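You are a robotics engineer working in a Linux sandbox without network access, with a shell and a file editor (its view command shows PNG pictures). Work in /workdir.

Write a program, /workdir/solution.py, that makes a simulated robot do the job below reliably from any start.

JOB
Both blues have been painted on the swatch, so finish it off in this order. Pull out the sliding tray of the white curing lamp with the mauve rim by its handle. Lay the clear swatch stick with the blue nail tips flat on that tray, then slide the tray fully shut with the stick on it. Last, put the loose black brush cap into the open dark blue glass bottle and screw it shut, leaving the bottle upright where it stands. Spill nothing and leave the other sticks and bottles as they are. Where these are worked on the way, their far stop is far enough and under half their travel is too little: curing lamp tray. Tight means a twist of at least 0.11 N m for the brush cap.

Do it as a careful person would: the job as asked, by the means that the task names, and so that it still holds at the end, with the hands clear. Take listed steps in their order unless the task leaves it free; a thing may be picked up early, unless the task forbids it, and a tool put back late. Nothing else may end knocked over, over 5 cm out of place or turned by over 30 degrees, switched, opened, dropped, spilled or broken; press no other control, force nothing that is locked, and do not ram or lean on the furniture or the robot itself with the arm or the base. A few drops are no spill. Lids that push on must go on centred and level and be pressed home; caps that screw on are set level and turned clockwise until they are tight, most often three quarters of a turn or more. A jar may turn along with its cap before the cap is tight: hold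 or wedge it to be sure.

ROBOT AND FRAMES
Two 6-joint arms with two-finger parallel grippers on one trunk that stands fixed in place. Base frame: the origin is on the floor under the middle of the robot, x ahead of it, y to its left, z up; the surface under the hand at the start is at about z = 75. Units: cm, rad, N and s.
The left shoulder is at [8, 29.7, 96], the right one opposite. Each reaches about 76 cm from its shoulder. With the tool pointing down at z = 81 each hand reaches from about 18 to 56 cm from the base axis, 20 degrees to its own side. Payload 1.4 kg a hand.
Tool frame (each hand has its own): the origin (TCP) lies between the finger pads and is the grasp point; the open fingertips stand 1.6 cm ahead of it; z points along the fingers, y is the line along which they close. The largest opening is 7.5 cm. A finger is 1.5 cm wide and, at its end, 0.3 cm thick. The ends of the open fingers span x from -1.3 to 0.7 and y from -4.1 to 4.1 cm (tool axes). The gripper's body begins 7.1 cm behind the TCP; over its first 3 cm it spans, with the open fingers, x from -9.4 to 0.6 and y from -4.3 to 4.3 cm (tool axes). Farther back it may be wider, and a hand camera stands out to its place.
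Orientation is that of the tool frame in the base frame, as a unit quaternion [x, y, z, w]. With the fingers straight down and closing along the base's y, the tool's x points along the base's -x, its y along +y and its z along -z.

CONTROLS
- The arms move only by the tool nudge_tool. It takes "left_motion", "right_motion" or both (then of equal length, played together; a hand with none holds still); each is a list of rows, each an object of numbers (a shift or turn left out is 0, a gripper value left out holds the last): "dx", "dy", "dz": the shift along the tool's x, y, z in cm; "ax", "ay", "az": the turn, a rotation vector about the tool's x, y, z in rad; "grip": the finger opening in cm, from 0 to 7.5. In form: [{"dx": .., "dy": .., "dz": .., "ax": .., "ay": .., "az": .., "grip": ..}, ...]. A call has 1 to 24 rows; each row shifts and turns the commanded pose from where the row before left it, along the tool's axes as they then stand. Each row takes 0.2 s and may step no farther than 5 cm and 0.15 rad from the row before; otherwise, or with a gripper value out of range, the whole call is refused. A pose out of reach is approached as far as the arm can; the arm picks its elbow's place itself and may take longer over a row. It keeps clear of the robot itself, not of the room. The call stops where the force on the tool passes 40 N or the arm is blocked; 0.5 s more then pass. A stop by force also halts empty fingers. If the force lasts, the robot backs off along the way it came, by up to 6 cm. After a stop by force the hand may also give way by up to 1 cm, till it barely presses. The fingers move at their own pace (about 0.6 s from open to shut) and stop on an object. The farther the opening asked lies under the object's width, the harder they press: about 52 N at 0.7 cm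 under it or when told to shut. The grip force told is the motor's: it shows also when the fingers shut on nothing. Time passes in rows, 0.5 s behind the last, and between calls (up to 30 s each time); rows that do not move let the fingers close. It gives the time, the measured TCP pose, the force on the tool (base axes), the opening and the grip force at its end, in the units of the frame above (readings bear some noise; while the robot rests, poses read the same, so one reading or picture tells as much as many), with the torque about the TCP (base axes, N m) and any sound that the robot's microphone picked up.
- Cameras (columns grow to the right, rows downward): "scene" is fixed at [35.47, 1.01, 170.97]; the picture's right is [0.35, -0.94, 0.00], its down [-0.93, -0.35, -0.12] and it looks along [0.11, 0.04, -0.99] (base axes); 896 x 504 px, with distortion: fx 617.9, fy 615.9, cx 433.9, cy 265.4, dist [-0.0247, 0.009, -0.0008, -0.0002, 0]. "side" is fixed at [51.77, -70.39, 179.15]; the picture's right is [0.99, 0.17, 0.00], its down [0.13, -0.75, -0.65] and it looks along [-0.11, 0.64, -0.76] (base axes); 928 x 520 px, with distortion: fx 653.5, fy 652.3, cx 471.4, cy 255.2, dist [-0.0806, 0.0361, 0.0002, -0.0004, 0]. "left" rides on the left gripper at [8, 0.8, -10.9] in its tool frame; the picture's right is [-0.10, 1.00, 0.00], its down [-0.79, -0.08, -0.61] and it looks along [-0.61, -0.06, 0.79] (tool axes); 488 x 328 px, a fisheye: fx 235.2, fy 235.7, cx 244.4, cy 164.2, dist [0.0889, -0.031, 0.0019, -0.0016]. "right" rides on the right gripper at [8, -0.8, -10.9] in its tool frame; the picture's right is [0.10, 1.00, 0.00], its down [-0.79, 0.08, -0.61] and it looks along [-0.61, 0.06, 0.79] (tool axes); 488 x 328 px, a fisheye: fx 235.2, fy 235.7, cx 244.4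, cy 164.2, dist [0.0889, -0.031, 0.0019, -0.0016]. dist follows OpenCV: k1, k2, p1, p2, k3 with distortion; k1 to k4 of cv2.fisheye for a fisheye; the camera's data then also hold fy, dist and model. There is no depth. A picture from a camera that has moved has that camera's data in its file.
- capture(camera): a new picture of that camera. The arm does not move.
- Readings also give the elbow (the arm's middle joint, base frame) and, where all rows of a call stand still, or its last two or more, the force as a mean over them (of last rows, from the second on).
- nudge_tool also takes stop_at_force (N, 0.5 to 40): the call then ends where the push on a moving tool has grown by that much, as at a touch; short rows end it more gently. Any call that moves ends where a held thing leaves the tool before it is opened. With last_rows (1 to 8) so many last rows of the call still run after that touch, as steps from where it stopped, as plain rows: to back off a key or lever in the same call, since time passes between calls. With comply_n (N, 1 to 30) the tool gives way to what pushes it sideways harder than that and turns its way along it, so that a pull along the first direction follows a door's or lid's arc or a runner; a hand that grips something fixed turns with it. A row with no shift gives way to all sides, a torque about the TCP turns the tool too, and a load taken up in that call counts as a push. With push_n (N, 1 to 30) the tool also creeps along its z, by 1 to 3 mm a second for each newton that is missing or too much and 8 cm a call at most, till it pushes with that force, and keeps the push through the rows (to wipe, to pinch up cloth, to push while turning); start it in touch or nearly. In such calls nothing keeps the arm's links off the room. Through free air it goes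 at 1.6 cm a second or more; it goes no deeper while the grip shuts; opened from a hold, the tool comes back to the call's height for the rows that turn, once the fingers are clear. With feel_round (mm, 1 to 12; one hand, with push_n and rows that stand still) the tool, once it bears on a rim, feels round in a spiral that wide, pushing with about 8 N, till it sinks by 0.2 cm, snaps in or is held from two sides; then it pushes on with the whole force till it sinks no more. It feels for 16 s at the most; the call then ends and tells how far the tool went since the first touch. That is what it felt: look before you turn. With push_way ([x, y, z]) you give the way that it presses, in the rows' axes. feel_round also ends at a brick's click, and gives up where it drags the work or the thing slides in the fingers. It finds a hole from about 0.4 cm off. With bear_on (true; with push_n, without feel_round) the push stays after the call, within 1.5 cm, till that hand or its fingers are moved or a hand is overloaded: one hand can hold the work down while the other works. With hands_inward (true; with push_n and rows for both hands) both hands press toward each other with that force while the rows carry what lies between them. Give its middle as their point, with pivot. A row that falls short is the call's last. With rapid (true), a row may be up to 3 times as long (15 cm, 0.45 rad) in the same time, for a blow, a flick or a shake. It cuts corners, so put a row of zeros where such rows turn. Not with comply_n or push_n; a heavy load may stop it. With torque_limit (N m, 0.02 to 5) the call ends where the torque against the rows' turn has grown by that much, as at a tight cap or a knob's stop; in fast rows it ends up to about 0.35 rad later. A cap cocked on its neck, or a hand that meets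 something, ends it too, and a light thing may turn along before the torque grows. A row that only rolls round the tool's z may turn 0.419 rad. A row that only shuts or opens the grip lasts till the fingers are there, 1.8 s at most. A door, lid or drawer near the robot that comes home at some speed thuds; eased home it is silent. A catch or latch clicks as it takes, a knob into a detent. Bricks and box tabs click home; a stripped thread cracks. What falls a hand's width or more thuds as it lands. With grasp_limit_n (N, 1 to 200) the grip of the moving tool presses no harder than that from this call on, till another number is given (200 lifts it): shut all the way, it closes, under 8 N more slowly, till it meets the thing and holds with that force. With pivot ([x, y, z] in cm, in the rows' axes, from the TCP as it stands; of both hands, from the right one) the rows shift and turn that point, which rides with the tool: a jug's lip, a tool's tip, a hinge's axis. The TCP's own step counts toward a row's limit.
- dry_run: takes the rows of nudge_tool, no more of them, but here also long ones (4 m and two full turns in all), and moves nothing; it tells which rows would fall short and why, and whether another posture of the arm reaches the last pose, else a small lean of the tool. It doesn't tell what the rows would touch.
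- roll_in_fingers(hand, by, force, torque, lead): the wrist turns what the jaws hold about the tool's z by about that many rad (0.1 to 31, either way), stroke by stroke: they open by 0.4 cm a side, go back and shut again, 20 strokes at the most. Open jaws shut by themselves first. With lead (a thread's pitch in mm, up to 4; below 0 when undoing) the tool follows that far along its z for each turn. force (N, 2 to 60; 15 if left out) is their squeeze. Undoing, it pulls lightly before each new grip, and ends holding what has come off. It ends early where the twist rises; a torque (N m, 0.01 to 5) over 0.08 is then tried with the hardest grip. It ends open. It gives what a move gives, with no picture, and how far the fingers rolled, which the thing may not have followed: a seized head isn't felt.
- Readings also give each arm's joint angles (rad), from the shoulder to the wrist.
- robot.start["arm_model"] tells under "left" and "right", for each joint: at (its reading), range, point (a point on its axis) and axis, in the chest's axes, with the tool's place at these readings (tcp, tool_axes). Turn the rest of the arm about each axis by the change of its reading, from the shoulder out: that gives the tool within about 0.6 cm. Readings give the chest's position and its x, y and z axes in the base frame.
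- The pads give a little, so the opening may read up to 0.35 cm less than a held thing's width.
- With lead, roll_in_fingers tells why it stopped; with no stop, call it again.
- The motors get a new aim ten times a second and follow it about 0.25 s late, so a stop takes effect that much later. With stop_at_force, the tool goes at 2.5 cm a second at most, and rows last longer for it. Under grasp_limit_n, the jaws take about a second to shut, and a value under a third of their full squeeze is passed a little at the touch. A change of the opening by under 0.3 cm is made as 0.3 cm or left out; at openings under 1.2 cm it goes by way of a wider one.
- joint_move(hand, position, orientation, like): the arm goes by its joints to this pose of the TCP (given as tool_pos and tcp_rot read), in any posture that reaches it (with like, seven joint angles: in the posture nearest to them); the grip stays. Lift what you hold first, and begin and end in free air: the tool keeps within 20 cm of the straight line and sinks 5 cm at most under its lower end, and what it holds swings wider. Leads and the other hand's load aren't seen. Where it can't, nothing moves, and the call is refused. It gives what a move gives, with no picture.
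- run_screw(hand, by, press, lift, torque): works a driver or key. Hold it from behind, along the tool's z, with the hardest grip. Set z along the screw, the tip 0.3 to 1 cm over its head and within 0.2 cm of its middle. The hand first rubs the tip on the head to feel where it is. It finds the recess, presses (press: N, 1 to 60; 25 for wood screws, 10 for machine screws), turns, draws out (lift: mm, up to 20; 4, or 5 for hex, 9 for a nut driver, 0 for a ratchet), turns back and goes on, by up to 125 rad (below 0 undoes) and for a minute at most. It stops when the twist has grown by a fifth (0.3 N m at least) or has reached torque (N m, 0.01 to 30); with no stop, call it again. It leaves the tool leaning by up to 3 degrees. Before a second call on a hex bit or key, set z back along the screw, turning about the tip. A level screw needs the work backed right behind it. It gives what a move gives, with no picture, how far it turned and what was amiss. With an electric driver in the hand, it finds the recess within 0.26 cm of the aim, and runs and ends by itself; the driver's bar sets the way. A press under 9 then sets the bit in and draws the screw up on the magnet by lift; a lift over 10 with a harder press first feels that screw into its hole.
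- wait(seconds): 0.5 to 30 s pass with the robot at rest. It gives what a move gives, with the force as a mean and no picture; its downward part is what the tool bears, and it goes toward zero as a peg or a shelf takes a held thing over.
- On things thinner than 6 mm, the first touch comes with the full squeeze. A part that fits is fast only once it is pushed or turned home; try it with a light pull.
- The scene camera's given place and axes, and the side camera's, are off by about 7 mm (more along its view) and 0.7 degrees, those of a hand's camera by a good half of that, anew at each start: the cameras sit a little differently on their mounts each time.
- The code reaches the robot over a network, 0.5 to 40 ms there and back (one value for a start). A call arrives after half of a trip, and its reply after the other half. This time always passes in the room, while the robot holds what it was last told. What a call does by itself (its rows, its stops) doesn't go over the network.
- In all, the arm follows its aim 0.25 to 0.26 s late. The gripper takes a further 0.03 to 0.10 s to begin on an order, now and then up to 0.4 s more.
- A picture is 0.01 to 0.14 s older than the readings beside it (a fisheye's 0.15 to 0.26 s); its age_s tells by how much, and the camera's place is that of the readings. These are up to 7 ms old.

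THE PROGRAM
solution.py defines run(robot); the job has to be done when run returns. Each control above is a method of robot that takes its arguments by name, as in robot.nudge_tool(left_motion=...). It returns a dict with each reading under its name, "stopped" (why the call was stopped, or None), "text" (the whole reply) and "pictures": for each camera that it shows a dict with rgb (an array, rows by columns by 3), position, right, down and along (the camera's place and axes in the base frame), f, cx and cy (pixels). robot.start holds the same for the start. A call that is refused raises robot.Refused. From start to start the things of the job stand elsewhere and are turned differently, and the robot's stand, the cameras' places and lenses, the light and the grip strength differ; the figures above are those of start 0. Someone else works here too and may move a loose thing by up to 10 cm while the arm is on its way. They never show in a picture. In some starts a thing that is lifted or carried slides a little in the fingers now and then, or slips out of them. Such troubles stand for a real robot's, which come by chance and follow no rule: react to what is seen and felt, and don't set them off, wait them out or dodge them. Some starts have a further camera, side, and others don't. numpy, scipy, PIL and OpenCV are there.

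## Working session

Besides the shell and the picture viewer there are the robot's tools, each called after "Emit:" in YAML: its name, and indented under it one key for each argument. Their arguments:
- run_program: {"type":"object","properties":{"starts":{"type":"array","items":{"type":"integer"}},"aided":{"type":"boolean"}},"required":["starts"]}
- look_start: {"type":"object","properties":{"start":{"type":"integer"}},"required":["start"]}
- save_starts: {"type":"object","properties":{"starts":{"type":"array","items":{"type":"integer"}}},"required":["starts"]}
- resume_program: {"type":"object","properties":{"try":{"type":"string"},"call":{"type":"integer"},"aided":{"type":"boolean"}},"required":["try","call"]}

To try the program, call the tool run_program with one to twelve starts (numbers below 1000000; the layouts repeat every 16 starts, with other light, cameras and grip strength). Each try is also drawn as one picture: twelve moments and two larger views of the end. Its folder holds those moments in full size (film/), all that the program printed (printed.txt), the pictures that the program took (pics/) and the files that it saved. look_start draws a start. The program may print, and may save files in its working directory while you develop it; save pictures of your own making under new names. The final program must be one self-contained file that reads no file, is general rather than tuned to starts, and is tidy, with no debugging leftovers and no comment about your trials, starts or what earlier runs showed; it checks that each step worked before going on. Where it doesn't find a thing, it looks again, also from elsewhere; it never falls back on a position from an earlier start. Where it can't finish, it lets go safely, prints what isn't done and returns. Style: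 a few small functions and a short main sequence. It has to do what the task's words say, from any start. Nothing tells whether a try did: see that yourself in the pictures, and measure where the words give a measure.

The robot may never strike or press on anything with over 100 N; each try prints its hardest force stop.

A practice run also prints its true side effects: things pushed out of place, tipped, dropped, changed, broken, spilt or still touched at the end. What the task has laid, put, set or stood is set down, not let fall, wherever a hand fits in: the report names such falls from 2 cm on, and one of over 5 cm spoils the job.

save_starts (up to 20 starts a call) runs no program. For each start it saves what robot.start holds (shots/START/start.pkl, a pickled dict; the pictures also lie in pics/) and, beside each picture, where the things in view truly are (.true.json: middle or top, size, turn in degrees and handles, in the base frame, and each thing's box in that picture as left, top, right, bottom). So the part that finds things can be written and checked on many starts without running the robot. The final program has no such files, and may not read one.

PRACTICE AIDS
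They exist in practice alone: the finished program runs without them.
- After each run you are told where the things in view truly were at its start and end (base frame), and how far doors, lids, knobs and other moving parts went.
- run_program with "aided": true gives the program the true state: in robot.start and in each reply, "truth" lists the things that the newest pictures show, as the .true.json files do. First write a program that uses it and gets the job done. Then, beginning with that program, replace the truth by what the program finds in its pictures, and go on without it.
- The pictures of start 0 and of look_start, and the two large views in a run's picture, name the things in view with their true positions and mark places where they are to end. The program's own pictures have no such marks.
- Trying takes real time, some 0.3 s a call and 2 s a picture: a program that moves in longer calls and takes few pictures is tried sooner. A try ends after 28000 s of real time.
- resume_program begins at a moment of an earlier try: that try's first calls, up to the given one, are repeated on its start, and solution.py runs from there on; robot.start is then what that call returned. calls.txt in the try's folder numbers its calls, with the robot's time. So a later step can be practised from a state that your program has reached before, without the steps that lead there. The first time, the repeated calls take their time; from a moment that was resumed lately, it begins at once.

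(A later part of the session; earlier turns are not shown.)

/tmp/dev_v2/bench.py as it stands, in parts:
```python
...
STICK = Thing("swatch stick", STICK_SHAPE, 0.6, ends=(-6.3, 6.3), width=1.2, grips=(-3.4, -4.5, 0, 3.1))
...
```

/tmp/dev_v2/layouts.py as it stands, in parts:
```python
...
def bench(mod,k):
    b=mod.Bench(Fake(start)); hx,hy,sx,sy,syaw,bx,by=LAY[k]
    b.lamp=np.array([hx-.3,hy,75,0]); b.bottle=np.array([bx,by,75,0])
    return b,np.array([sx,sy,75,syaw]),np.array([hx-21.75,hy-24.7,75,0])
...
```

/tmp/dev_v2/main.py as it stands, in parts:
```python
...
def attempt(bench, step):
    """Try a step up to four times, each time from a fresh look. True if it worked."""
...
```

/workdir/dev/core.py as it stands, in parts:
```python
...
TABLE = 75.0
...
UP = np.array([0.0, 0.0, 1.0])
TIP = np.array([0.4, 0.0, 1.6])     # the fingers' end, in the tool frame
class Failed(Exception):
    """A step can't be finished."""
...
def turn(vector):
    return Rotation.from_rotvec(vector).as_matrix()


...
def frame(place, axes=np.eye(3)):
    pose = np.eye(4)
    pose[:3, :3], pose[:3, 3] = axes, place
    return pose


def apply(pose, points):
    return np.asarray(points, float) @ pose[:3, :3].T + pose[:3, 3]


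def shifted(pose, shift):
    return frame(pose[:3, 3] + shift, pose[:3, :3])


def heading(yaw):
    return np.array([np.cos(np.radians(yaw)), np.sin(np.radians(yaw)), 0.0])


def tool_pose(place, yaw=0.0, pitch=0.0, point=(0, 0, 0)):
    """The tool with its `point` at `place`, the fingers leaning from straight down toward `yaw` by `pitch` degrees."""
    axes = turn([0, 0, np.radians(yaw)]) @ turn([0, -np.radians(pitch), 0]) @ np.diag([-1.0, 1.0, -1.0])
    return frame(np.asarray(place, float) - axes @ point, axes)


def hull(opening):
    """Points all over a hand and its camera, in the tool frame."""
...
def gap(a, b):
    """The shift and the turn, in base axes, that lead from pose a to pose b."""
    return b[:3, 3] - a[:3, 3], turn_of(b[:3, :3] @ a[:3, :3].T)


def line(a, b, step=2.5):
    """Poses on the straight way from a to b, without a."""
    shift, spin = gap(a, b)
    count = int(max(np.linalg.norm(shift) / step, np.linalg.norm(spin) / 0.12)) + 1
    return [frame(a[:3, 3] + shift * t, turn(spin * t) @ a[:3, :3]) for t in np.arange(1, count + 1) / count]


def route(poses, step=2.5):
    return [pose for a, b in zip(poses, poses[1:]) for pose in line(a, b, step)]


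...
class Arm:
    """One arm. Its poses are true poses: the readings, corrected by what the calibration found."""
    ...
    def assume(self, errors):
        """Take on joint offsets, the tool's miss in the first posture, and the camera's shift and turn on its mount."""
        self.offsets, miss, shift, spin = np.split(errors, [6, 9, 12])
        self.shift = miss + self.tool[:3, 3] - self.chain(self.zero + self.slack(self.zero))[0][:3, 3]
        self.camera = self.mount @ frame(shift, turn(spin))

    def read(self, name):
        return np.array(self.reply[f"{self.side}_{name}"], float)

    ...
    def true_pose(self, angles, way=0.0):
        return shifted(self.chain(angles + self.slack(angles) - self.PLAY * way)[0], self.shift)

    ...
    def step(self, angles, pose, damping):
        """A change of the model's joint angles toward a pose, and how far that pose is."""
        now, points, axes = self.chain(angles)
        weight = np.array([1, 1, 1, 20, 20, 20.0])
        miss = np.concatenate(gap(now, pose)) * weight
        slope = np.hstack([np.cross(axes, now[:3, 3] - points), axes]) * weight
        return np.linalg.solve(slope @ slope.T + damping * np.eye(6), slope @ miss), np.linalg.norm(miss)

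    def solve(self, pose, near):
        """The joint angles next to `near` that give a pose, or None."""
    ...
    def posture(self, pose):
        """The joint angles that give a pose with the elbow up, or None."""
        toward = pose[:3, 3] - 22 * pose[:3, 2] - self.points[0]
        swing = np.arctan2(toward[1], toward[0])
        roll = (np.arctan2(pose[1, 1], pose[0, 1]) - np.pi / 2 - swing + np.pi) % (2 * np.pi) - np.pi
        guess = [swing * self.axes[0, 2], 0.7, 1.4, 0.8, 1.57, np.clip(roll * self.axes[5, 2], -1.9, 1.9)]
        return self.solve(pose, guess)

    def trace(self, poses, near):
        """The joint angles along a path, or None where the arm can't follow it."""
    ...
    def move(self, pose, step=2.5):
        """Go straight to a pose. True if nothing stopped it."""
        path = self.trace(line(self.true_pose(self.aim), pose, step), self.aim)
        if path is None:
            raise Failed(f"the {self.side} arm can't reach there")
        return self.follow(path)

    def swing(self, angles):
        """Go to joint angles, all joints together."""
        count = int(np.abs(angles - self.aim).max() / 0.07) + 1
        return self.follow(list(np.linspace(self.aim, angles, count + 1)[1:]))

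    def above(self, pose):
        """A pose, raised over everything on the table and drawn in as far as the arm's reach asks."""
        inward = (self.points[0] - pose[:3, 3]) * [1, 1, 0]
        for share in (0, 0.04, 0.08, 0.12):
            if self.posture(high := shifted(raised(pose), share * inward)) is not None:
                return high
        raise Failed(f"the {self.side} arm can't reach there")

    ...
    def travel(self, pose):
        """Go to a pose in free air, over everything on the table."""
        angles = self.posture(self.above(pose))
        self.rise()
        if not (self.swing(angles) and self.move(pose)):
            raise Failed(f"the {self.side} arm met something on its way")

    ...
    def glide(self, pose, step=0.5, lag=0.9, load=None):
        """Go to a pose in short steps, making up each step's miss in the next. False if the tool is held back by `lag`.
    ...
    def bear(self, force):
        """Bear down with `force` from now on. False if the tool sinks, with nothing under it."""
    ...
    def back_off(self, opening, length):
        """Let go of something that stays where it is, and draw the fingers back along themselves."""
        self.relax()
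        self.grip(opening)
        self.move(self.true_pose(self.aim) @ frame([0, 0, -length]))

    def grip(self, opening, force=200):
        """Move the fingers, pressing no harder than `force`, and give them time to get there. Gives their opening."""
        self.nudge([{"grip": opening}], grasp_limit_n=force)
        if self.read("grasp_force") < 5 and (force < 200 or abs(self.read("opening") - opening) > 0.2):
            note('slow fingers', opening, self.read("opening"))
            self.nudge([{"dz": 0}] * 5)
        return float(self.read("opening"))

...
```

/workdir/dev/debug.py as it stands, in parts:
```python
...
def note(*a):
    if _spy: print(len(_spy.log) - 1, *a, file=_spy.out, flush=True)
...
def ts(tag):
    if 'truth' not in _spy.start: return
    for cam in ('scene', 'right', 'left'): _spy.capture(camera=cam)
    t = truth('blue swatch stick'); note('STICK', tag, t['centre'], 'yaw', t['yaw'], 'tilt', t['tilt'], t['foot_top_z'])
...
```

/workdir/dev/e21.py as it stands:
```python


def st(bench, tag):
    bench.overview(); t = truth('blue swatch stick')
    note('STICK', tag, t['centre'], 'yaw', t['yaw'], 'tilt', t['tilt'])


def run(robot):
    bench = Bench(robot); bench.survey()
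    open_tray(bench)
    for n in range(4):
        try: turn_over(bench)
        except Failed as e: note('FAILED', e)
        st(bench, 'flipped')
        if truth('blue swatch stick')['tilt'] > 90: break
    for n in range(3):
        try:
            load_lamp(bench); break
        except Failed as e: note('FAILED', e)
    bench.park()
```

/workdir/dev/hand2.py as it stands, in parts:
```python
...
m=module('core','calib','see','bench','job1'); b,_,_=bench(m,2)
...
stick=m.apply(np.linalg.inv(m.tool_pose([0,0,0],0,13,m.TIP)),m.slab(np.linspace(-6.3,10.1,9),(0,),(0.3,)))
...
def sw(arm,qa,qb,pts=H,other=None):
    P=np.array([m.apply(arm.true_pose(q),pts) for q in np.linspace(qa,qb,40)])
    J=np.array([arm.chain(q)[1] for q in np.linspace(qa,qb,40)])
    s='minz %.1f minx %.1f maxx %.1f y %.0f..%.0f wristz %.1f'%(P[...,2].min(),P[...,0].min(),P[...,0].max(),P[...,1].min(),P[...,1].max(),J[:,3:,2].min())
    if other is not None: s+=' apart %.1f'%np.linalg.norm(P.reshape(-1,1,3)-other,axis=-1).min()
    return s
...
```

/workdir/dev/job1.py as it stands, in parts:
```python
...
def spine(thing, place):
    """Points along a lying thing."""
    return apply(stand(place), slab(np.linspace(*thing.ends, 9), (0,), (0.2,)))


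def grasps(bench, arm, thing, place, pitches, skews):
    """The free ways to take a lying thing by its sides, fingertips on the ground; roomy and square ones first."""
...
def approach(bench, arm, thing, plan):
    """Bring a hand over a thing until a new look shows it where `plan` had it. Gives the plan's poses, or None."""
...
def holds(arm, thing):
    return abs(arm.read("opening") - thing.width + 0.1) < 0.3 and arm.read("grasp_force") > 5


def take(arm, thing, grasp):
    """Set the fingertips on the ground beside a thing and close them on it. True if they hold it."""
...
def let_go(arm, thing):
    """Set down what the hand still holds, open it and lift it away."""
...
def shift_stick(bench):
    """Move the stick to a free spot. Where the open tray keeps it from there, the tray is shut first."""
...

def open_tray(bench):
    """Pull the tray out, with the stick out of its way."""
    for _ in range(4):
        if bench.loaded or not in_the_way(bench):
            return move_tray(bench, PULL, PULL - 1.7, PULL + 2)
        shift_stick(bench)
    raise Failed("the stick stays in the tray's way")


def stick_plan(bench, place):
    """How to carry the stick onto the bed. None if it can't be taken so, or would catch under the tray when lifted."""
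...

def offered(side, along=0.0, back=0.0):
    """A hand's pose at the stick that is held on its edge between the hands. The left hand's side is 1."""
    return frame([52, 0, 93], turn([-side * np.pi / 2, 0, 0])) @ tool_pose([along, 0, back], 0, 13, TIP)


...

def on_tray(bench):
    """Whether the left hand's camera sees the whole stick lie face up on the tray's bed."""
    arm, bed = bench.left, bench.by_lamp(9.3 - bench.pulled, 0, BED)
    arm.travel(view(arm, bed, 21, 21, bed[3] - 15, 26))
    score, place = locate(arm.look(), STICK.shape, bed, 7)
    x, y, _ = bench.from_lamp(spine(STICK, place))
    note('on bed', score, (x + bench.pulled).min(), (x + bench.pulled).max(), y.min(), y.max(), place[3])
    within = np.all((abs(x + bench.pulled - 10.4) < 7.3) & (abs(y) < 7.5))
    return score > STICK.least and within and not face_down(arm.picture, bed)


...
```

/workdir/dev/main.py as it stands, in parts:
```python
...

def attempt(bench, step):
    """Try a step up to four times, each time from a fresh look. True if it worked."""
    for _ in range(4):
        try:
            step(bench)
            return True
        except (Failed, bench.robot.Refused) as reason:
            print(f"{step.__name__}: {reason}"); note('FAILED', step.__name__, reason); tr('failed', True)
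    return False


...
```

View /workdir/runs/055_start6/film.png

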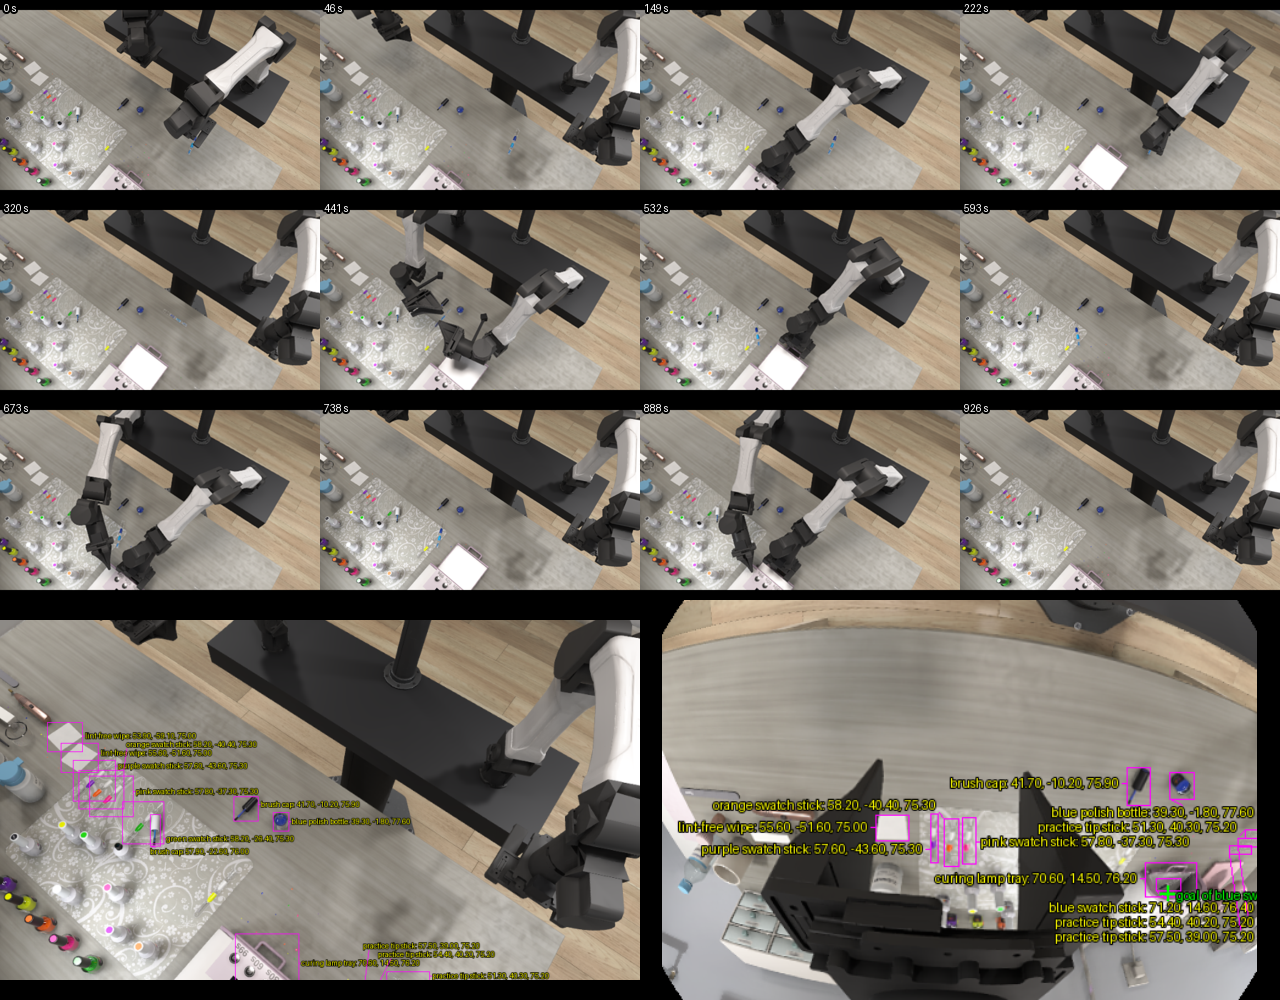

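```bash
cd /workdir; grep -l "arm was blocked" runs/0[345]*/notes.txt; grep -l "can't be held" runs/0[345]*/printed.txt; python3 - <<'E'
import glob,re,numpy as np
np.set_printoptions(precision=2,suppress=True,linewidth=170)
num=lambda l:[float(x) for x in re.findall(r'-?\d+\.?\d*(?:e-?\d+)?',l.replace('float64',''))]
R=[]
for f in sorted(glob.glob('runs/0[45]*/notes.txt')):
    L=open(f).read().split('\n')
    for i,l in enumerate(L):
        if ' hold [' in l:
            B=[num(x) for x in L[i-4:i] if 'bear' in x]
            if len(B)==4: R.append((np.linalg.norm(B[-1][-3:]),np.linalg.norm(B[-2][-3:]),B[-1][-1],num(l)[-1],num(l)[1],num(l)[2]))
R=np.array(R); print(len(R))
for n,c in zip('last prev dz Fz x y'.split(),R.T): print(n,np.percentile(c,[0,10,25,50,75,90,100]))
print(R[np.argsort(-R[:,0])[:14]])
E
```

```text
runs/036_start100/notes.txt
runs/036_start102/notes.txt
runs/036_start107/notes.txt
runs/037_start102/notes.txt
runs/037_start114/notes.txt
runs/055_start316/notes.txt
runs/036_start100/printed.txt
runs/036_start107/printed.txt
runs/055_start316/printed.txt
80
last [7.22 7.75 7.95 8.12 8.28 8.41 8.56]
prev [6.67 7.19 7.4  7.85 8.13 8.37 8.53]
dz [6.56 7.03 7.2  7.38 7.52 7.7  7.8 ]
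Fz [5.2  6.4  7.3  7.7  8.3  8.61 9.2 ]
x [61.39 61.67 62.07 66.55 66.87 67.06 69.01]
y [-2.13 -1.72  2.7   3.36  4.06  8.03  8.67]
[[ 8.56  8.51  7.8   8.8  67.23  2.74]
 [ 8.53  8.53  7.79  8.4  67.1   2.79]
 [ 8.47  8.27  7.69  7.7  66.73  3.4 ]
 [ 8.47  8.42  7.72  7.3  67.06  2.97]
 [ 8.42  8.42  7.7   7.5  66.71  8.67]
 [ 8.42  7.99  7.52  9.2  61.96  3.43]
 [ 8.42  8.37  7.7   7.3  67.06  2.56]
 [ 8.41  8.32  7.6   8.3  66.88  2.45]
 [ 8.41  8.4   7.74  5.9  66.5   8.19]
 [ 8.4   8.43  7.72  6.8  66.47  7.91]
 [ 8.38  8.38  7.7   7.5  66.55  7.92]
 [ 8.37  8.37  7.59  7.7  67.11  2.96]
 [ 8.37  8.35  7.77  6.8  66.25  7.96]
 [ 8.36  7.76  7.61  8.1  66.91 -1.72]]
```

```bash
cd /workdir; python3 - <<'E'
p='dev/job1.py'; s=open(p).read()
a=s.index('def offered(side'); b=s.index('def on_tray(bench):')
s=s[:a]+'''def offered(side, along, back):
    """A hand's pose at the stick that is held on its edge between the hands. The left hand's side is 1."""
    return frame([51, 0, 94], turn([-side * np.pi / 2, 0, 0])) @ tool_pose([along, 0, back], 0, 13, TIP)


def hand_over(left, right, along):
    """Pass the stick, held `along` ahead of its middle, to the right hand, which takes it from its other face."""
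    right.grip(3.5)
    for arm, pose in ((left, offered(1, along, 0)), (right, offered(-1, 0, 5))):
        angles = arm.solve(pose, Arm.POINTING_INWARD)
        if angles is None or not arm.swing(angles):
            raise Failed("the stick can't be passed between the hands")
    if right.glide(shifted(offered(-1, 0, -1.1), gap(offered(1, along, 0), left.pose())[0])):
        ts('offered')
        right.grip(STICK.width - 0.5)
    note('passed', along, left.read('opening'), right.read('opening'), right.read('grasp_force'), gap(offered(1, along, 0), left.pose())[0], gap(offered(-1, 0, -1.1), right.pose())[0]); ts('passed')
    (left if holds(right, STICK) else right).back_off(3.5, 5)


def turning_plan(bench, place):
    """How to take the stick by its handle for passing it on, and how far ahead of its middle that is."""
    for grasp in grasps(bench, bench.left, STICK._replace(grips=(-4.5,)), place, (13,), (0,)):
        return grasp, np.copysign(4.5, heading(place[3]) @ grasp[:3, 0])


def turn_over(bench):
    """Take the stick with the left hand, and lay it down on its other face with the right one."""
    left, right = bench.left, bench.right
    if not (plan := approach(bench, left, STICK, lambda place: turning_plan(bench, place))):
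        return shift_stick(bench)
    grasp, along = plan
    try:
        if take(left, STICK, grasp) and left.bear(0) and left.move(left.above(shifted(grasp, 16 * UP)), 1.2):
            hand_over(left, right, along)
    finally:
        empty, holder, rest = right, left, grasp
        if holds(right, STICK):
            empty, holder, rest = left, right, tool_pose([32, 10, TABLE], 90, 13, TIP)
        empty.park()
        if holds(holder, STICK):
            holder.travel(holder.above(shifted(rest, 16 * UP)))
            holder.move(shifted(rest, 1.5 * UP), 1.2)
        let_go(holder, STICK)


'''+s[b:]
open(p,'w').write(s)
s=open('dev/e21.py').read().replace('    open_tray(bench)\n','    attempt(bench, open_tray)\n').replace('def run(robot):','''def attempt(bench, step):
    for _ in range(3):
        try: return step(bench)
        except Failed as e: note('FAILED', e)


def run(robot):''')
open('dev/e21.py','w').write(s)
E
cat > dev/hand3.py <<'E'
exec(open('/workdir/dev/hand2.py').read().split('for P in')[0])
L,R=b.left,b.right; rng=np.random.default_rng(0); G=m.Arm.POINTING_INWARD; lo=[]; n=0
for x,y,yaw in product((24,28,32,36,40,44),(0,10,20,30,40),range(0,360,30)):
    pl=np.array([x,y,75,yaw]); n+=1
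    if not (p:=m.turning_plan(b,pl)): continue
    g,al=p; sp=m.apply(np.linalg.inv(g),m.spine(m.STICK,pl)); HL=np.vstack([m.hull(1.2),sp])
    assert abs(m.apply(m.offered(1,al,0),sp)[4,0]-51.4)<.1
    ql=L.solve(m.offered(1,al,0),G)
    q=L.posture(L.above(m.shifted(g,16*m.UP))); P=np.vstack([m.apply(L.true_pose(q),HL) for q in np.linspace(q,ql,30)])
    lo.append((P[:,2].min(),P[P[:,1]<4][:,2].min(),np.r_[P[P[:,0]>57][:,2],99].min(),P[:,0].min()))
    if lo[-1][1]<82 or lo[-1][2]<85.5: print(x,y,yaw,yp(g),al,np.array(lo[-1]))
print(n,len(lo),np.percentile(lo,[0,10,50],axis=0))
for yaw in(-70,110,-90,90): print(yaw,[bool(m.turning_plan(b,np.array([x,y,75,yaw]))) for x in(36,32) for y in(18.5,23.5,28.5)],bool(m.stick_plan(b,np.array([32,10.4,75,yaw]))))
HR=np.vstack([m.hull(1.2),stick[:7]])
rest=m.tool_pose([32,10,75],90,13,m.TIP); qa=R.solve(m.offered(-1,0,-1.1),G); qb=R.posture(m.shifted(rest,16*m.UP))
print('right lays',sw(R,qa,qb,HR))
park=lambda a:a.posture(m.tool_pose([28,42*np.sign(a.points[0,1]),100]))
rh=m.apply(m.offered(-1,0,-1.1),HR)
for al in(-4.5,4.5):
    lh=m.apply(m.offered(1,al,0),m.hull(1.2))
    print('  right comes',sw(R,park(R),R.solve(m.offered(-1,0,5),G),m.hull(3.5),lh))
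    print('  left goes',sw(L,L.solve(m.offered(1,al,5),G),park(L),m.hull(3.5),rh), np.linalg.norm(lh[:,None]-m.apply(m.offered(-1,0,-1.1),m.hull(1.2)),axis=-1).min())
bad=np.zeros(4)
for n in range(300):
    for k,(arm,ps) in enumerate([(L,[m.offered(1,al,0),m.offered(1,al,5)]) for al in(-4.5,4.5)]+[(R,[m.offered(-1,0,5),m.offered(-1,0,-1.1)])]):
        arm.assume(rng.normal(size=15)*arm.SPREAD)
        q=arm.solve(ps[0],G); bad[k]+= q is None or arm.trace(m.route(ps),q) is None
    q=R.posture(R.above(m.shifted(rest,16*m.UP))); bad[3]+=R.trace(m.line(R.true_pose(q),m.shifted(rest,-2*m.UP)),q) is None
print(bad)
E
python3 dev/hand3.py; ./b.sh core calib see bench job1 job2 e21
```

```text
28 40 120 120/13 -4.5 [84.46 91.9  85.39 22.92]
32 0 30 -150/13 4.5 [80.94 80.94 89.7  19.7 ]
32 10 30 -150/13 4.5 [81.63 81.63 89.7  19.71]
32 40 120 120/13 -4.5 [83.62 91.9  84.14 26.92]
36 0 30 -150/13 4.5 [80.39 80.39 89.7  23.7 ]
36 0 60 -120/13 4.5 [81.84 81.84 89.7  26.42]
36 10 30 -150/13 4.5 [80.86 80.86 89.7  23.7 ]
36 10 60 60/13 -4.5 [83.09 83.09 84.96 23.98]
36 30 90 90/13 -4.5 [84.08 91.23 84.34 31.69]
36 40 120 120/13 -4.5 [82.94 91.9  82.98 30.92]
40 0 30 30/13 -4.5 [84.37 84.37 84.57 21.68]
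40 0 60 60/13 -4.5 [82.   82.   82.38 26.71]
40 10 60 60/13 -4.5 [83.07 83.07 83.53 27.98]
40 20 60 60/13 -4.5 [84.7  88.15 84.78 27.98]
40 30 90 90/13 -4.5 [83.61 90.94 83.61 31.69]
40 40 90 90/13 -4.5 [84.97 91.9  84.97 31.69]
44 0 30 30/13 -4.5 [84.55 84.55 84.55 25.68]
44 10 60 60/13 -4.5 [83.06 83.09 83.06 31.69]
44 20 60 60/13 -4.5 [84.48 87.72 84.48 31.69]
44 30 90 90/13 -4.5 [83.22 90.67 83.22 31.69]
44 40 90 90/13 -4.5 [84.43 91.9  84.43 31.69]
360 235 [[80.39 80.39 82.38 18.54]
 [82.9  84.38 86.05 19.98]
 [85.86 88.67 89.7  25.68]]
-70 [True, True, True, True, True, True] False
110 [True, True, True, True, True, True] False
-90 [True, True, True, True, True, True] False
90 [True, True, True, True, True, True] False
right lays minz 84.9 minx 27.7 maxx 59.7 y -14..19 wristz 94.1
  right comes minz 89.7 minx 16.0 maxx 61.8 y -46..-5 wristz 94.1 apart 6.3
  left goes minz 89.6 minx 16.0 maxx 58.9 y 5..46 wristz 94.1 apart 4.2 2.2028474845269903
  right comes minz 89.7 minx 16.0 maxx 61.8 y -46..-5 wristz 94.1 apart 6.3
  left goes minz 89.7 minx 16.0 maxx 65.2 y 5..47 wristz 94.2 apart 4.2 2.2028474845269903
[3. 0. 0. 0.]
```

```bash
cd /workdir; python3 - <<'E'
p='dev/job1.py'; s=open(p).read()
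s=s.replace("frame([51, 0, 94], turn","frame([52, 0, 95], turn")
s=s.replace('''def hand_over(left, right, along):''','''def aloft(arm):
    """The pose from which a hand swings onto its side, high enough for the stick to clear everything."""
    side = np.sign(arm.points[0, 1])
    return tool_pose([36, 14 * side, 95], -60 * side, 13, TIP)


def hand_over(left, right, along):''')
s=s.replace('''        if take(left, STICK, grasp) and left.bear(0) and left.move(left.above(shifted(grasp, 16 * UP)), 1.2):
            hand_over''','''        if take(left, STICK, grasp) and left.bear(0):
            left.travel(aloft(left))
            hand_over''')
s=s.replace('''            holder.travel(holder.above(shifted(rest, 16 * UP)))
            holder.move(shifted(rest, 1.5 * UP), 1.2)
''','''            holder.travel(aloft(holder))
            holder.travel(shifted(rest, 1.5 * UP))
''')
open(p,'w').write(s)
E
cat > dev/hand3.py <<'E'
exec(open('/workdir/dev/hand2.py').read().split('for P in')[0])
L,R=b.left,b.right; rng=np.random.default_rng(0); G=m.Arm.POINTING_INWARD; lo=[]; n=0
qv=L.posture(m.aloft(L)); print(np.degrees(qv))
for x,y,yaw in product((24,28,32,36,40,44),(0,10,20,30,40),range(0,360,30)):
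    pl=np.array([x,y,75,yaw]); n+=1
    if not (p:=m.turning_plan(b,pl)): continue
    g,al=p; sp=m.apply(np.linalg.inv(g),m.spine(m.STICK,pl)); HL=np.vstack([m.hull(1.2),sp])
    ql=L.solve(m.offered(1,al,0),G)
    q=L.posture(L.above(g)); P=np.vstack([m.apply(L.true_pose(q),HL) for q in np.r_[np.linspace(q,qv,20),np.linspace(qv,ql,20)]])
    lo.append((P[:,2].min(),P[P[:,1]<4][:,2].min(),np.r_[P[P[:,0]>57][:,2],99].min(),P[:,0].min()))
print(n,len(lo),np.percentile(lo,[0,10,50],axis=0))
b.pulled=12.4
for ly in(4.5,9.5,14.5):
  for lx in(56.5,61.5):
    b.lamp[:2]=lx,ly; print(lx,ly,[bool(m.stick_plan(b,np.array([32,10.4,75,yaw]))) for yaw in(-90,90)],end=' ')
HR=np.vstack([m.hull(1.2),stick[:7]])
rest=m.tool_pose([32,10,76.5],90,13,m.TIP); qa=R.solve(m.offered(-1,0,-1.1),G); qb=R.posture(m.aloft(R))
print('\nright lays',sw(R,qa,qb,HR),sw(R,qb,R.posture(R.above(rest)),HR))
park=lambda a:a.posture(m.tool_pose([28,42*np.sign(a.points[0,1]),100]))
rh=m.apply(m.offered(-1,0,-1.1),HR)
for al in(-4.5,4.5):
    lh=m.apply(m.offered(1,al,0),m.hull(1.2))
    print('  right comes',sw(R,park(R),R.solve(m.offered(-1,0,5),G),m.hull(3.5),lh))
    print('  left goes',sw(L,L.solve(m.offered(1,al,5),G),park(L),m.hull(3.5),rh), np.linalg.norm(lh[:,None]-m.apply(m.offered(-1,0,-1.1),m.hull(1.2)),axis=-1).min())
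bad=np.zeros(6)
for n in range(300):
    for k,(arm,ps) in enumerate([(L,[m.offered(1,al,0),m.offered(1,al,5)]) for al in(-4.5,4.5)]+[(R,[m.offered(-1,0,5),m.offered(-1,0,-1.1)])]):
        arm.assume(rng.normal(size=15)*arm.SPREAD)
        q=arm.solve(ps[0],G); bad[k]+= q is None or arm.trace(m.route(ps),q) is None
    q=R.posture(R.above(rest)); bad[3]+=R.trace(m.line(R.true_pose(q),m.shifted(rest,-3*m.UP)),q) is None
    bad[4]+=L.posture(m.aloft(L)) is None; bad[5]+=R.posture(m.aloft(R)) is None
print(bad)
E
python3 dev/hand3.py; ./b.sh core calib see bench job1 job2 e21
```

```text
[ 28.54  12.53  92.67  63.25  83.25 -30.78]
360 235 [[86.49 86.5  90.7  14.58]
 [86.5  86.5  90.7  19.7 ]
 [86.5  88.61 94.45 23.98]]
56.5 4.5 [True, True] 61.5 4.5 [True, True] 56.5 9.5 [True, True] 61.5 9.5 [True, True] 56.5 14.5 [True, True] 61.5 14.5 [True, True] 
right lays minz 89.3 minx 26.4 maxx 60.2 y -28..3 wristz 95.1 minz 86.5 minx 26.4 maxx 43.8 y -28..18 wristz 102.1
  right comes minz 90.7 minx 16.0 maxx 62.4 y -46..-5 wristz 95.1 apart 6.3
  left goes minz 90.3 minx 16.0 maxx 59.3 y 5..46 wristz 95.1 apart 4.2 2.2028474845269903
  right comes minz 90.7 minx 16.0 maxx 62.4 y -46..-5 wristz 95.1 apart 6.3
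  left goes minz 90.7 minx 16.0 maxx 65.9 y 5..47 wristz 95.2 apart 4.2 2.2028474845269903
[0. 0. 0. 0. 0. 0.]
```

Emit:
run_program:
  starts: [9,6,316,3,45]
  aided: true

```text
start 9: the program ran to its end; ended at 570 s after 468 calls; force stops 0; side effects: none; picture: runs/056_start9/film.png
truly, at the start (base frame, cm): curing lamp tray middle [65.7, 9.5, 76.2], slid to 0.0 (shut 0.0, open 12.5); blue swatch stick middle [23.9, 11.5, 75.2], turned 34.0 degrees; blue polish bottle middle [35.9, -10.5, 77.6], turned -10.0 degrees; brush cap middle [36.7, -15.2, 75.9], turned -90.0 degrees; yellow swatch stick middle [54.5, -7.4, 75.3], turned 179.0 degrees; practice tip stick middle [46.3, 35.3, 75.2], turned -90.0 degrees; thirty second button middle [62.5, 13.1, 84.3], slid to -0.0 (shut 0.0, open 0.2); sixty second button middle [62.5, 9.5, 84.3], slid to -0.0 (shut 0.0, open 0.2); practice tip stick middle [49.4, 35.2, 75.2], turned -92.0 degrees; ninety-nine second button middle [62.5, 5.9, 84.3], slid to -0.0 (shut 0.0, open 0.2); brush cap middle [52.8, -27.4, 76.0], turned -47.0 degrees; practice tip stick middle [52.5, 34.0, 75.2], turned -89.0 degrees; green swatch stick middle [53.1, -31.3, 75.3], turned -177.0 degrees; dryer fan middle [62.6, 32.5, 83.2], turned to -0.0 degrees (shut 0.0, open 360.0); nail dryer middle [63.0, 32.5, 79.9], turned -90.0 degrees; blue gel bottle middle [60.4, -28.9, 77.7], turned -4.0 degrees
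truly, at the end (base frame, cm): curing lamp tray middle [65.8, 9.5, 76.2], slid to 0.0 (shut 0.0, open 12.5); blue swatch stick middle [65.4, 9.5, 76.4], turned 122.0 degrees; curing lamp bed top [67.1, 9.4, 76.2], turned -91.0 degrees; blue polish bottle middle [35.9, -10.5, 77.6], turned -10.0 degrees; practice tip stick middle [46.3, 35.3, 75.2], turned -90.0 degrees; practice tip stick middle [49.4, 35.2, 75.2], turned -92.0 degrees; pink swatch stick middle [52.8, -42.2, 75.3], turned -179.0 degrees; purple swatch stick middle [52.6, -48.5, 75.3], turned -178.0 degrees; orange swatch stick middle [53.2, -45.3, 75.3], turned 178.0 degrees; practice tip stick middle [52.5, 34.0, 75.2], turned -89.0 degrees; brush cap middle [52.8, -27.4, 76.0], turned -47.0 degrees; lint-free wipe middle [50.6, -56.6, 75.0], its own corners [[47.2, -53.7, 75.0], [47.8, -59.9, 75.0], [54.0, -59.5, 75.0], [53.4, -53.3, 75.0]], 100% lying open; green swatch stick middle [53.1, -31.3, 75.3], turned -177.0 degrees; brush cap middle [36.7, -15.2, 75.9], turned -90.0 degrees; lint-free wipe middle [48.9, -64.1, 75.0], its own corners [[46.1, -60.6, 75.0], [45.5, -66.8, 75.1], [51.7, -67.6, 75.0], [52.3, -61.4, 75.1]], 100% lying open; dryer fan middle [62.6, 32.5, 83.2], turned to -0.0 degrees (shut 0.0, open 360.0)
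truly, parts that move: curing lamp tray slides from 0 (shut) to 125 (open) mm: 0 at the start, 0 to 121.9 on the way, 0 at the end; thirty second button slides from 0 (shut) to 2 (open) mm: -0 at the start, -0 to -0 on the way, -0 at the end; sixty second button slides from 0 (shut) to 2 (open) mm: -0 at the start, -0 to -0 on the way, -0 at the end; ninety-nine second button slides from 0 (shut) to 2 (open) mm: -0 at the start, -0 to -0 on the way, -0 at the end; dryer fan turns from 0 (shut) to 360 (open) degrees: -0 at the start, -0 to -0 on the way, -0 at the end; dryer switch turns from -12 (shut) to 12 (open) degrees: -12 at the start, -12 to -12 on the way, -12 at the end

start 6: the program ran to its end; ended at 561 s after 442 calls; force stops 0; side effects: none; picture: runs/056_start6/film.png
truly, at the start (base frame, cm): curing lamp tray middle [70.7, 14.5, 76.2], slid to 0.0 (shut 0.0, open 12.5); blue swatch stick middle [35.9, 24.7, 75.2], turned 13.0 degrees; curing lamp bed top [72.0, 14.5, 76.2], turned -90.0 degrees; blue polish bottle middle [39.3, -1.8, 77.6], turned -28.0 degrees; brush cap middle [41.7, -10.2, 75.9], turned -90.0 degrees; practice tip stick middle [51.3, 40.3, 75.2], turned -90.0 degrees; practice tip stick middle [54.4, 40.2, 75.2], turned -92.0 degrees; thirty second button middle [67.5, 18.1, 84.3], slid to -0.0 (shut 0.0, open 0.2); sixty second button middle [67.5, 14.5, 84.3], slid to -0.0 (shut 0.0, open 0.2); practice tip stick middle [57.5, 39.0, 75.2], turned -89.0 degrees; ninety-nine second button middle [67.5, 10.9, 84.3], slid to -0.0 (shut 0.0, open 0.2); dryer fan middle [67.6, 37.5, 83.2], turned to -0.0 degrees (shut 0.0, open 360.0); yellow swatch stick middle [59.5, -2.4, 75.3], turned 179.0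 degrees; nail dryer middle [68.0, 37.5, 79.9], turned -90.0 degrees; gel curing lamp middle [73.0, 14.5, 79.6], turned -90.0 degrees; brush cap middle [57.8, -22.4, 76.0], turned -47.0 degrees
truly, at the end (base frame, cm): curing lamp tray middle [70.9, 14.5, 76.2], slid to 0.0 (shut 0.0, open 12.5); blue swatch stick middle [70.6, 14.7, 76.4], turned 122.0 degrees; curing lamp bed top [72.2, 14.4, 76.2], turned -91.0 degrees; blue polish bottle middle [39.3, -1.8, 77.6], turned -28.0 degrees; practice tip stick middle [51.3, 40.3, 75.2], turned -90.0 degrees; practice tip stick middle [54.4, 40.2, 75.2], turned -92.0 degrees; purple swatch stick middle [57.6, -43.5, 75.3], turned -178.0 degrees; lint-free wipe middle [55.6, -51.6, 75.0], its own corners [[52.2, -48.7, 75.0], [52.8, -54.9, 75.0], [59.0, -54.5, 75.0], [58.4, -48.3, 75.0]], 100% lying open; practice tip stick middle [57.5, 39.0, 75.2], turned -89.0 degrees; pink swatch stick middle [57.8, -37.2, 75.3], turned -179.0 degrees; orange swatch stick middle [58.2, -40.3, 75.3], turned 178.0 degrees; lint-free wipe middle [53.9, -59.1, 75.0], its own corners [[51.1, -55.6, 75.0], [50.5, -61.8, 75.1], [56.7, -62.6, 75.0], [57.3, -56.4, 75.1]], 100% lying open; brush cap middle [57.8, -22.4, 76.0], turned -47.0 degrees; brush cap middle [41.7, -10.2, 75.9], turned -90.0 degrees; green swatch stick middle [58.1, -26.3, 75.3], turned -177.0 degrees; dryer fan middle [67.6, 37.5, 83.2], turned to -0.0 degrees (shut 0.0, open 360.0)
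truly, parts that move: curing lamp tray slides from 0 (shut) to 125 (open) mm: 0 at the start, 0 to 122.4 on the way, 0 at the end; thirty second button slides from 0 (shut) to 2 (open) mm: -0 at the start, -0 to -0 on the way, -0 at the end; sixty second button slides from 0 (shut) to 2 (open) mm: -0 at the start, -0 to -0 on the way, -0 at the end; ninety-nine second button slides from 0 (shut) to 2 (open) mm: -0 at the start, -0 to -0 on the way, -0 at the end; dryer fan turns from 0 (shut) to 360 (open) degrees: -0 at the start, -0 to -0 on the way, -0 at the end; dryer switch turns from -12 (shut) to 12 (open) degrees: -12 at the start, -12 to -12 on the way, -12 at the end

start 316: the program ran to its end; ended at 651 s after 500 calls; force stops 0; side effects: none; picture: runs/056_start316/film.png
truly, at the start (base frame, cm): curing lamp tray middle [70.7, 9.5, 76.2], slid to 0.0 (shut 0.0, open 12.5); blue swatch stick middle [46.4, 11.6, 75.2], turned 104.0 degrees; curing lamp bed top [72.0, 9.5, 76.2], turned -90.0 degrees; blue polish bottle middle [35.9, -4.1, 77.6], turned -83.0 degrees; brush cap middle [41.7, -15.2, 75.9], turned -90.0 degrees; yellow swatch stick middle [59.5, -7.4, 75.3], turned 179.0 degrees; practice tip stick middle [51.3, 35.3, 75.2], turned -90.0 degrees; brush cap middle [57.8, -27.4, 76.0], turned -47.0 degrees; practice tip stick middle [54.4, 35.2, 75.2], turned -92.0 degrees; thirty second button middle [67.5, 13.1, 84.3], slid to -0.0 (shut 0.0, open 0.2); green swatch stick middle [58.1, -31.3, 75.3], turned -177.0 degrees; sixty second button middle [67.5, 9.5, 84.3], slid to -0.0 (shut 0.0, open 0.2); practice tip stick middle [57.5, 34.0, 75.2], turned -89.0 degrees; ninety-nine second button middle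 [67.5, 5.9, 84.3], slid to -0.0 (shut 0.0, open 0.2); blue gel bottle middle [65.4, -28.9, 77.7], turned -4.0 degrees; dryer fan middle [67.6, 32.5, 83.2], turned to -0.0 degrees (shut 0.0, open 360.0)
truly, at the end (base frame, cm): curing lamp tray middle [70.1, 9.7, 76.2], slid to 0.0 (shut 0.0, open 12.5); blue swatch stick middle [69.0, 9.9, 76.4], turned 118.0 degrees; curing lamp bed top [71.4, 9.7, 76.2], turned -91.0 degrees; blue polish bottle middle [35.9, -4.1, 77.6], turned -83.0 degrees; practice tip stick middle [51.3, 35.3, 75.2], turned -90.0 degrees; practice tip stick middle [54.4, 35.2, 75.2], turned -92.0 degrees; brush cap middle [41.7, -15.2, 75.9], turned -90.0 degrees; pink swatch stick middle [57.8, -42.2, 75.3], turned -179.0 degrees; purple swatch stick middle [57.6, -48.5, 75.3], turned -178.0 degrees; orange swatch stick middle [58.2, -45.3, 75.3], turned 178.0 degrees; practice tip stick middle [57.5, 34.0, 75.2], turned -89.0 degrees; brush cap middle [57.8, -27.4, 76.0], turned -47.0 degrees; green swatch stick middle [58.1, -31.3, 75.3], turned -177.0 degrees; lint-free wipe middle [55.6, -56.6, 75.0], its own corners [[52.2, -53.7, 75.0], [52.8, -59.9, 75.0], [59.0, -59.5, 75.0], [58.4, -53.3, 75.0]], 100% lying open; lint-free wipe middle [53.9, -64.1, 75.0], its own corners [[51.1, -60.6, 75.0], [50.5, -66.8, 75.1], [56.7, -67.6, 75.0], [57.3, -61.4, 75.1]], 100% lying open; dryer fan middle [67.6, 32.5, 83.2], turned to -0.0 degrees (shut 0.0, open 360.0)
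truly, parts that move: curing lamp tray slides from 0 (shut) to 125 (open) mm: 0 at the start, 0 to 113.3 on the way, 0 at the end; thirty second button slides from 0 (shut) to 2 (open) mm: -0 at the start, -0 to -0 on the way, -0 at the end; sixty second button slides from 0 (shut) to 2 (open) mm: -0 at the start, -0 to -0 on the way, -0 at the end; ninety-nine second button slides from 0 (shut) to 2 (open) mm: -0 at the start, -0 to -0 on the way, -0 at the end; dryer fan turns from 0 (shut) to 360 (open) degrees: -0 at the start, -0 to -0 on the way, -0 at the end; dryer switch turns from -12 (shut) to 12 (open) degrees: -12 at the start, -12 to -12 on the way, -12 at the end

start 3: the program ran to its end; ended at 605 s after 474 calls; force stops 0; side effects: none; picture: runs/056_start3/film.png
truly, at the start (base frame, cm): curing lamp tray middle [70.7, 14.5, 76.2], slid to 0.0 (shut 0.0, open 12.5); blue swatch stick middle [35.1, 25.3, 75.2], turned -42.0 degrees; curing lamp bed top [72.0, 14.5, 76.2], turned -90.0 degrees; blue polish bottle middle [39.4, -16.6, 77.6], turned -28.0 degrees; brush cap middle [41.7, -10.2, 75.9], turned -90.0 degrees; practice tip stick middle [51.3, 40.3, 75.2], turned -90.0 degrees; thirty second button middle [67.5, 18.1, 84.3], slid to -0.0 (shut 0.0, open 0.2); brush cap middle [57.8, -22.4, 76.0], turned -47.0 degrees; sixty second button middle [67.5, 14.5, 84.3], slid to -0.0 (shut 0.0, open 0.2); ninety-nine second button middle [67.5, 10.9, 84.3], slid to -0.0 (shut 0.0, open 0.2); practice tip stick middle [54.4, 40.2, 75.2], turned -92.0 degrees; yellow swatch stick middle [59.5, -2.4, 75.3], turned 179.0 degrees; practice tip stick middle [57.5, 39.0, 75.2], turned -89.0 degrees; green swatch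 stick middle [58.1, -26.3, 75.3], turned -177.0 degrees; dryer fan middle [67.6, 37.5, 83.2], turned to -0.0 degrees (shut 0.0, open 360.0); blue gel bottle middle [65.4, -23.9, 77.7], turned -4.0 degrees
truly, at the end (base frame, cm): curing lamp tray middle [70.8, 14.5, 76.2], slid to -0.0 (shut 0.0, open 12.5); blue swatch stick middle [71.5, 14.8, 76.4], turned -50.0 degrees; curing lamp bed top [72.0, 14.5, 76.2], turned -91.0 degrees; blue polish bottle middle [39.4, -16.6, 77.6], turned -28.0 degrees; practice tip stick middle [51.3, 40.3, 75.2], turned -90.0 degrees; practice tip stick middle [54.4, 40.2, 75.2], turned -92.0 degrees; purple swatch stick middle [57.6, -43.5, 75.3], turned -178.0 degrees; lint-free wipe middle [55.6, -51.6, 75.0], its own corners [[52.2, -48.7, 75.0], [52.8, -54.8, 75.0], [59.0, -54.5, 75.0], [58.4, -48.3, 75.0]], 100% lying open; pink swatch stick middle [57.8, -37.2, 75.3], turned -179.0 degrees; practice tip stick middle [57.5, 39.0, 75.2], turned -89.0 degrees; orange swatch stick middle [58.2, -40.3, 75.3], turned 178.0 degrees; lint-free wipe middle [53.9, -59.1, 75.0], its own corners [[51.1, -55.6, 75.0], [50.5, -61.8, 75.1], [56.7, -62.6, 75.0], [57.3, -56.4, 75.1]], 100% lying open; brush cap middle [57.8, -22.4, 76.0], turned -47.0 degrees; green swatch stick middle [58.1, -26.3, 75.3], turned -177.0 degrees; brush cap middle [41.7, -10.2, 75.9], turned -90.0 degrees; dryer fan middle [67.6, 37.5, 83.2], turned to -0.0 degrees (shut 0.0, open 360.0)
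truly, parts that move: curing lamp tray slides from 0 (shut) to 125 (open) mm: 0 at the start, 0 to 120.3 on the way, -0 at the end; thirty second button slides from 0 (shut) to 2 (open) mm: -0 at the start, -0 to -0 on the way, -0 at the end; sixty second button slides from 0 (shut) to 2 (open) mm: -0 at the start, -0 to -0 on the way, -0 at the end; ninety-nine second button slides from 0 (shut) to 2 (open) mm: -0 at the start, -0 to -0 on the way, -0 at the end; dryer fan turns from 0 (shut) to 360 (open) degrees: -0 at the start, -0 to -0 on the way, -0 at the end; dryer switch turns from -12 (shut) to 12 (open) degrees: -12 at the start, -12 to -12 on the way, -12 at the end

start 45: the program ran to its end; ended at 1694 s after 1136 calls; force stops 0; side effects: swatch blue doesn't lie flat; picture: runs/056_start45/film.png
truly, at the start (base frame, cm): curing lamp tray middle [70.7, 9.5, 76.2], slid to 0.0 (shut 0.0, open 12.5); blue swatch stick middle [44.6, 18.4, 75.2], turned 121.0 degrees; curing lamp bed top [72.0, 9.5, 76.2], turned -90.0 degrees; blue polish bottle middle [37.5, -18.3, 77.6], turned 55.0 degrees; brush cap middle [41.7, -15.2, 75.9], turned -90.0 degrees; practice tip stick middle [51.3, 35.3, 75.2], turned -90.0 degrees; practice tip stick middle [54.4, 35.2, 75.2], turned -92.0 degrees; thirty second button middle [67.5, 13.1, 84.3], slid to -0.0 (shut 0.0, open 0.2); practice tip stick middle [57.5, 34.0, 75.2], turned -89.0 degrees; sixty second button middle [67.5, 9.5, 84.3], slid to -0.0 (shut 0.0, open 0.2); ninety-nine second button middle [67.5, 5.9, 84.3], slid to -0.0 (shut 0.0, open 0.2); dryer fan middle [67.6, 32.5, 83.2], turned to -0.0 degrees (shut 0.0, open 360.0); yellow swatch stick middle [59.5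, -7.4, 75.3], turned 179.0 degrees; nail dryer middle [68.0, 32.5, 79.9], turned -90.0 degrees; gel curing lamp middle [73.0, 9.5, 79.6], turned -90.0 degrees; dryer switch middle [72.4, 26.7, 76.8], turned to -12.0 degrees (shut -12.0, open 12.0)
truly, at the end (base frame, cm): curing lamp tray middle [71.5, 9.4, 76.2], slid to 0.0 (shut 0.0, open 12.5); blue swatch stick middle [66.6, 2.9, 77.0], turned 42.0 degrees; curing lamp bed top [72.7, 9.3, 76.2], turned -91.0 degrees; blue polish bottle middle [37.5, -18.3, 77.6], turned 55.0 degrees; practice tip stick middle [51.3, 35.3, 75.2], turned -90.0 degrees; practice tip stick middle [54.4, 35.2, 75.2], turned -92.0 degrees; brush cap middle [41.7, -15.2, 75.9], turned -90.0 degrees; pink swatch stick middle [57.8, -42.2, 75.3], turned -179.0 degrees; purple swatch stick middle [57.6, -48.5, 75.3], turned -178.0 degrees; orange swatch stick middle [58.2, -45.3, 75.3], turned 178.0 degrees; practice tip stick middle [57.5, 34.0, 75.2], turned -89.0 degrees; brush cap middle [57.8, -27.4, 76.0], turned -47.0 degrees; lint-free wipe middle [55.6, -56.6, 75.0], its own corners [[52.2, -53.7, 75.0], [52.8, -59.9, 75.0], [59.0, -59.5, 75.0], [58.4, -53.3, 75.0]], 100% lying open; green swatch stick middle [58.1, -31.3, 75.3], turned -177.0 degrees; lint-free wipe middle [53.9, -64.1, 75.0], its own corners [[51.1, -60.6, 75.0], [50.5, -66.8, 75.1], [56.7, -67.6, 75.0], [57.3, -61.4, 75.1]], 100% lying open; dryer fan middle [67.6, 32.5, 83.2], turned to -0.0 degrees (shut 0.0, open 360.0)
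truly, parts that move: curing lamp tray slides from 0 (shut) to 125 (open) mm: 0 at the start, 0 to 122.7 on the way, 0 at the end; thirty second button slides from 0 (shut) to 2 (open) mm: -0 at the start, -0 to -0 on the way, -0 at the end; sixty second button slides from 0 (shut) to 2 (open) mm: -0 at the start, -0 to -0 on the way, -0 at the end; ninety-nine second button slides from 0 (shut) to 2 (open) mm: -0 at the start, -0 to -0 on the way, -0 at the end; dryer fan turns from 0 (shut) to 360 (open) degrees: -0 at the start, -0 to -0 on the way, -0 at the end; dryer switch turns from -12 (shut) to 12 (open) degrees: -12 at the start, -12 to -12 on the way, -12 at the end
```

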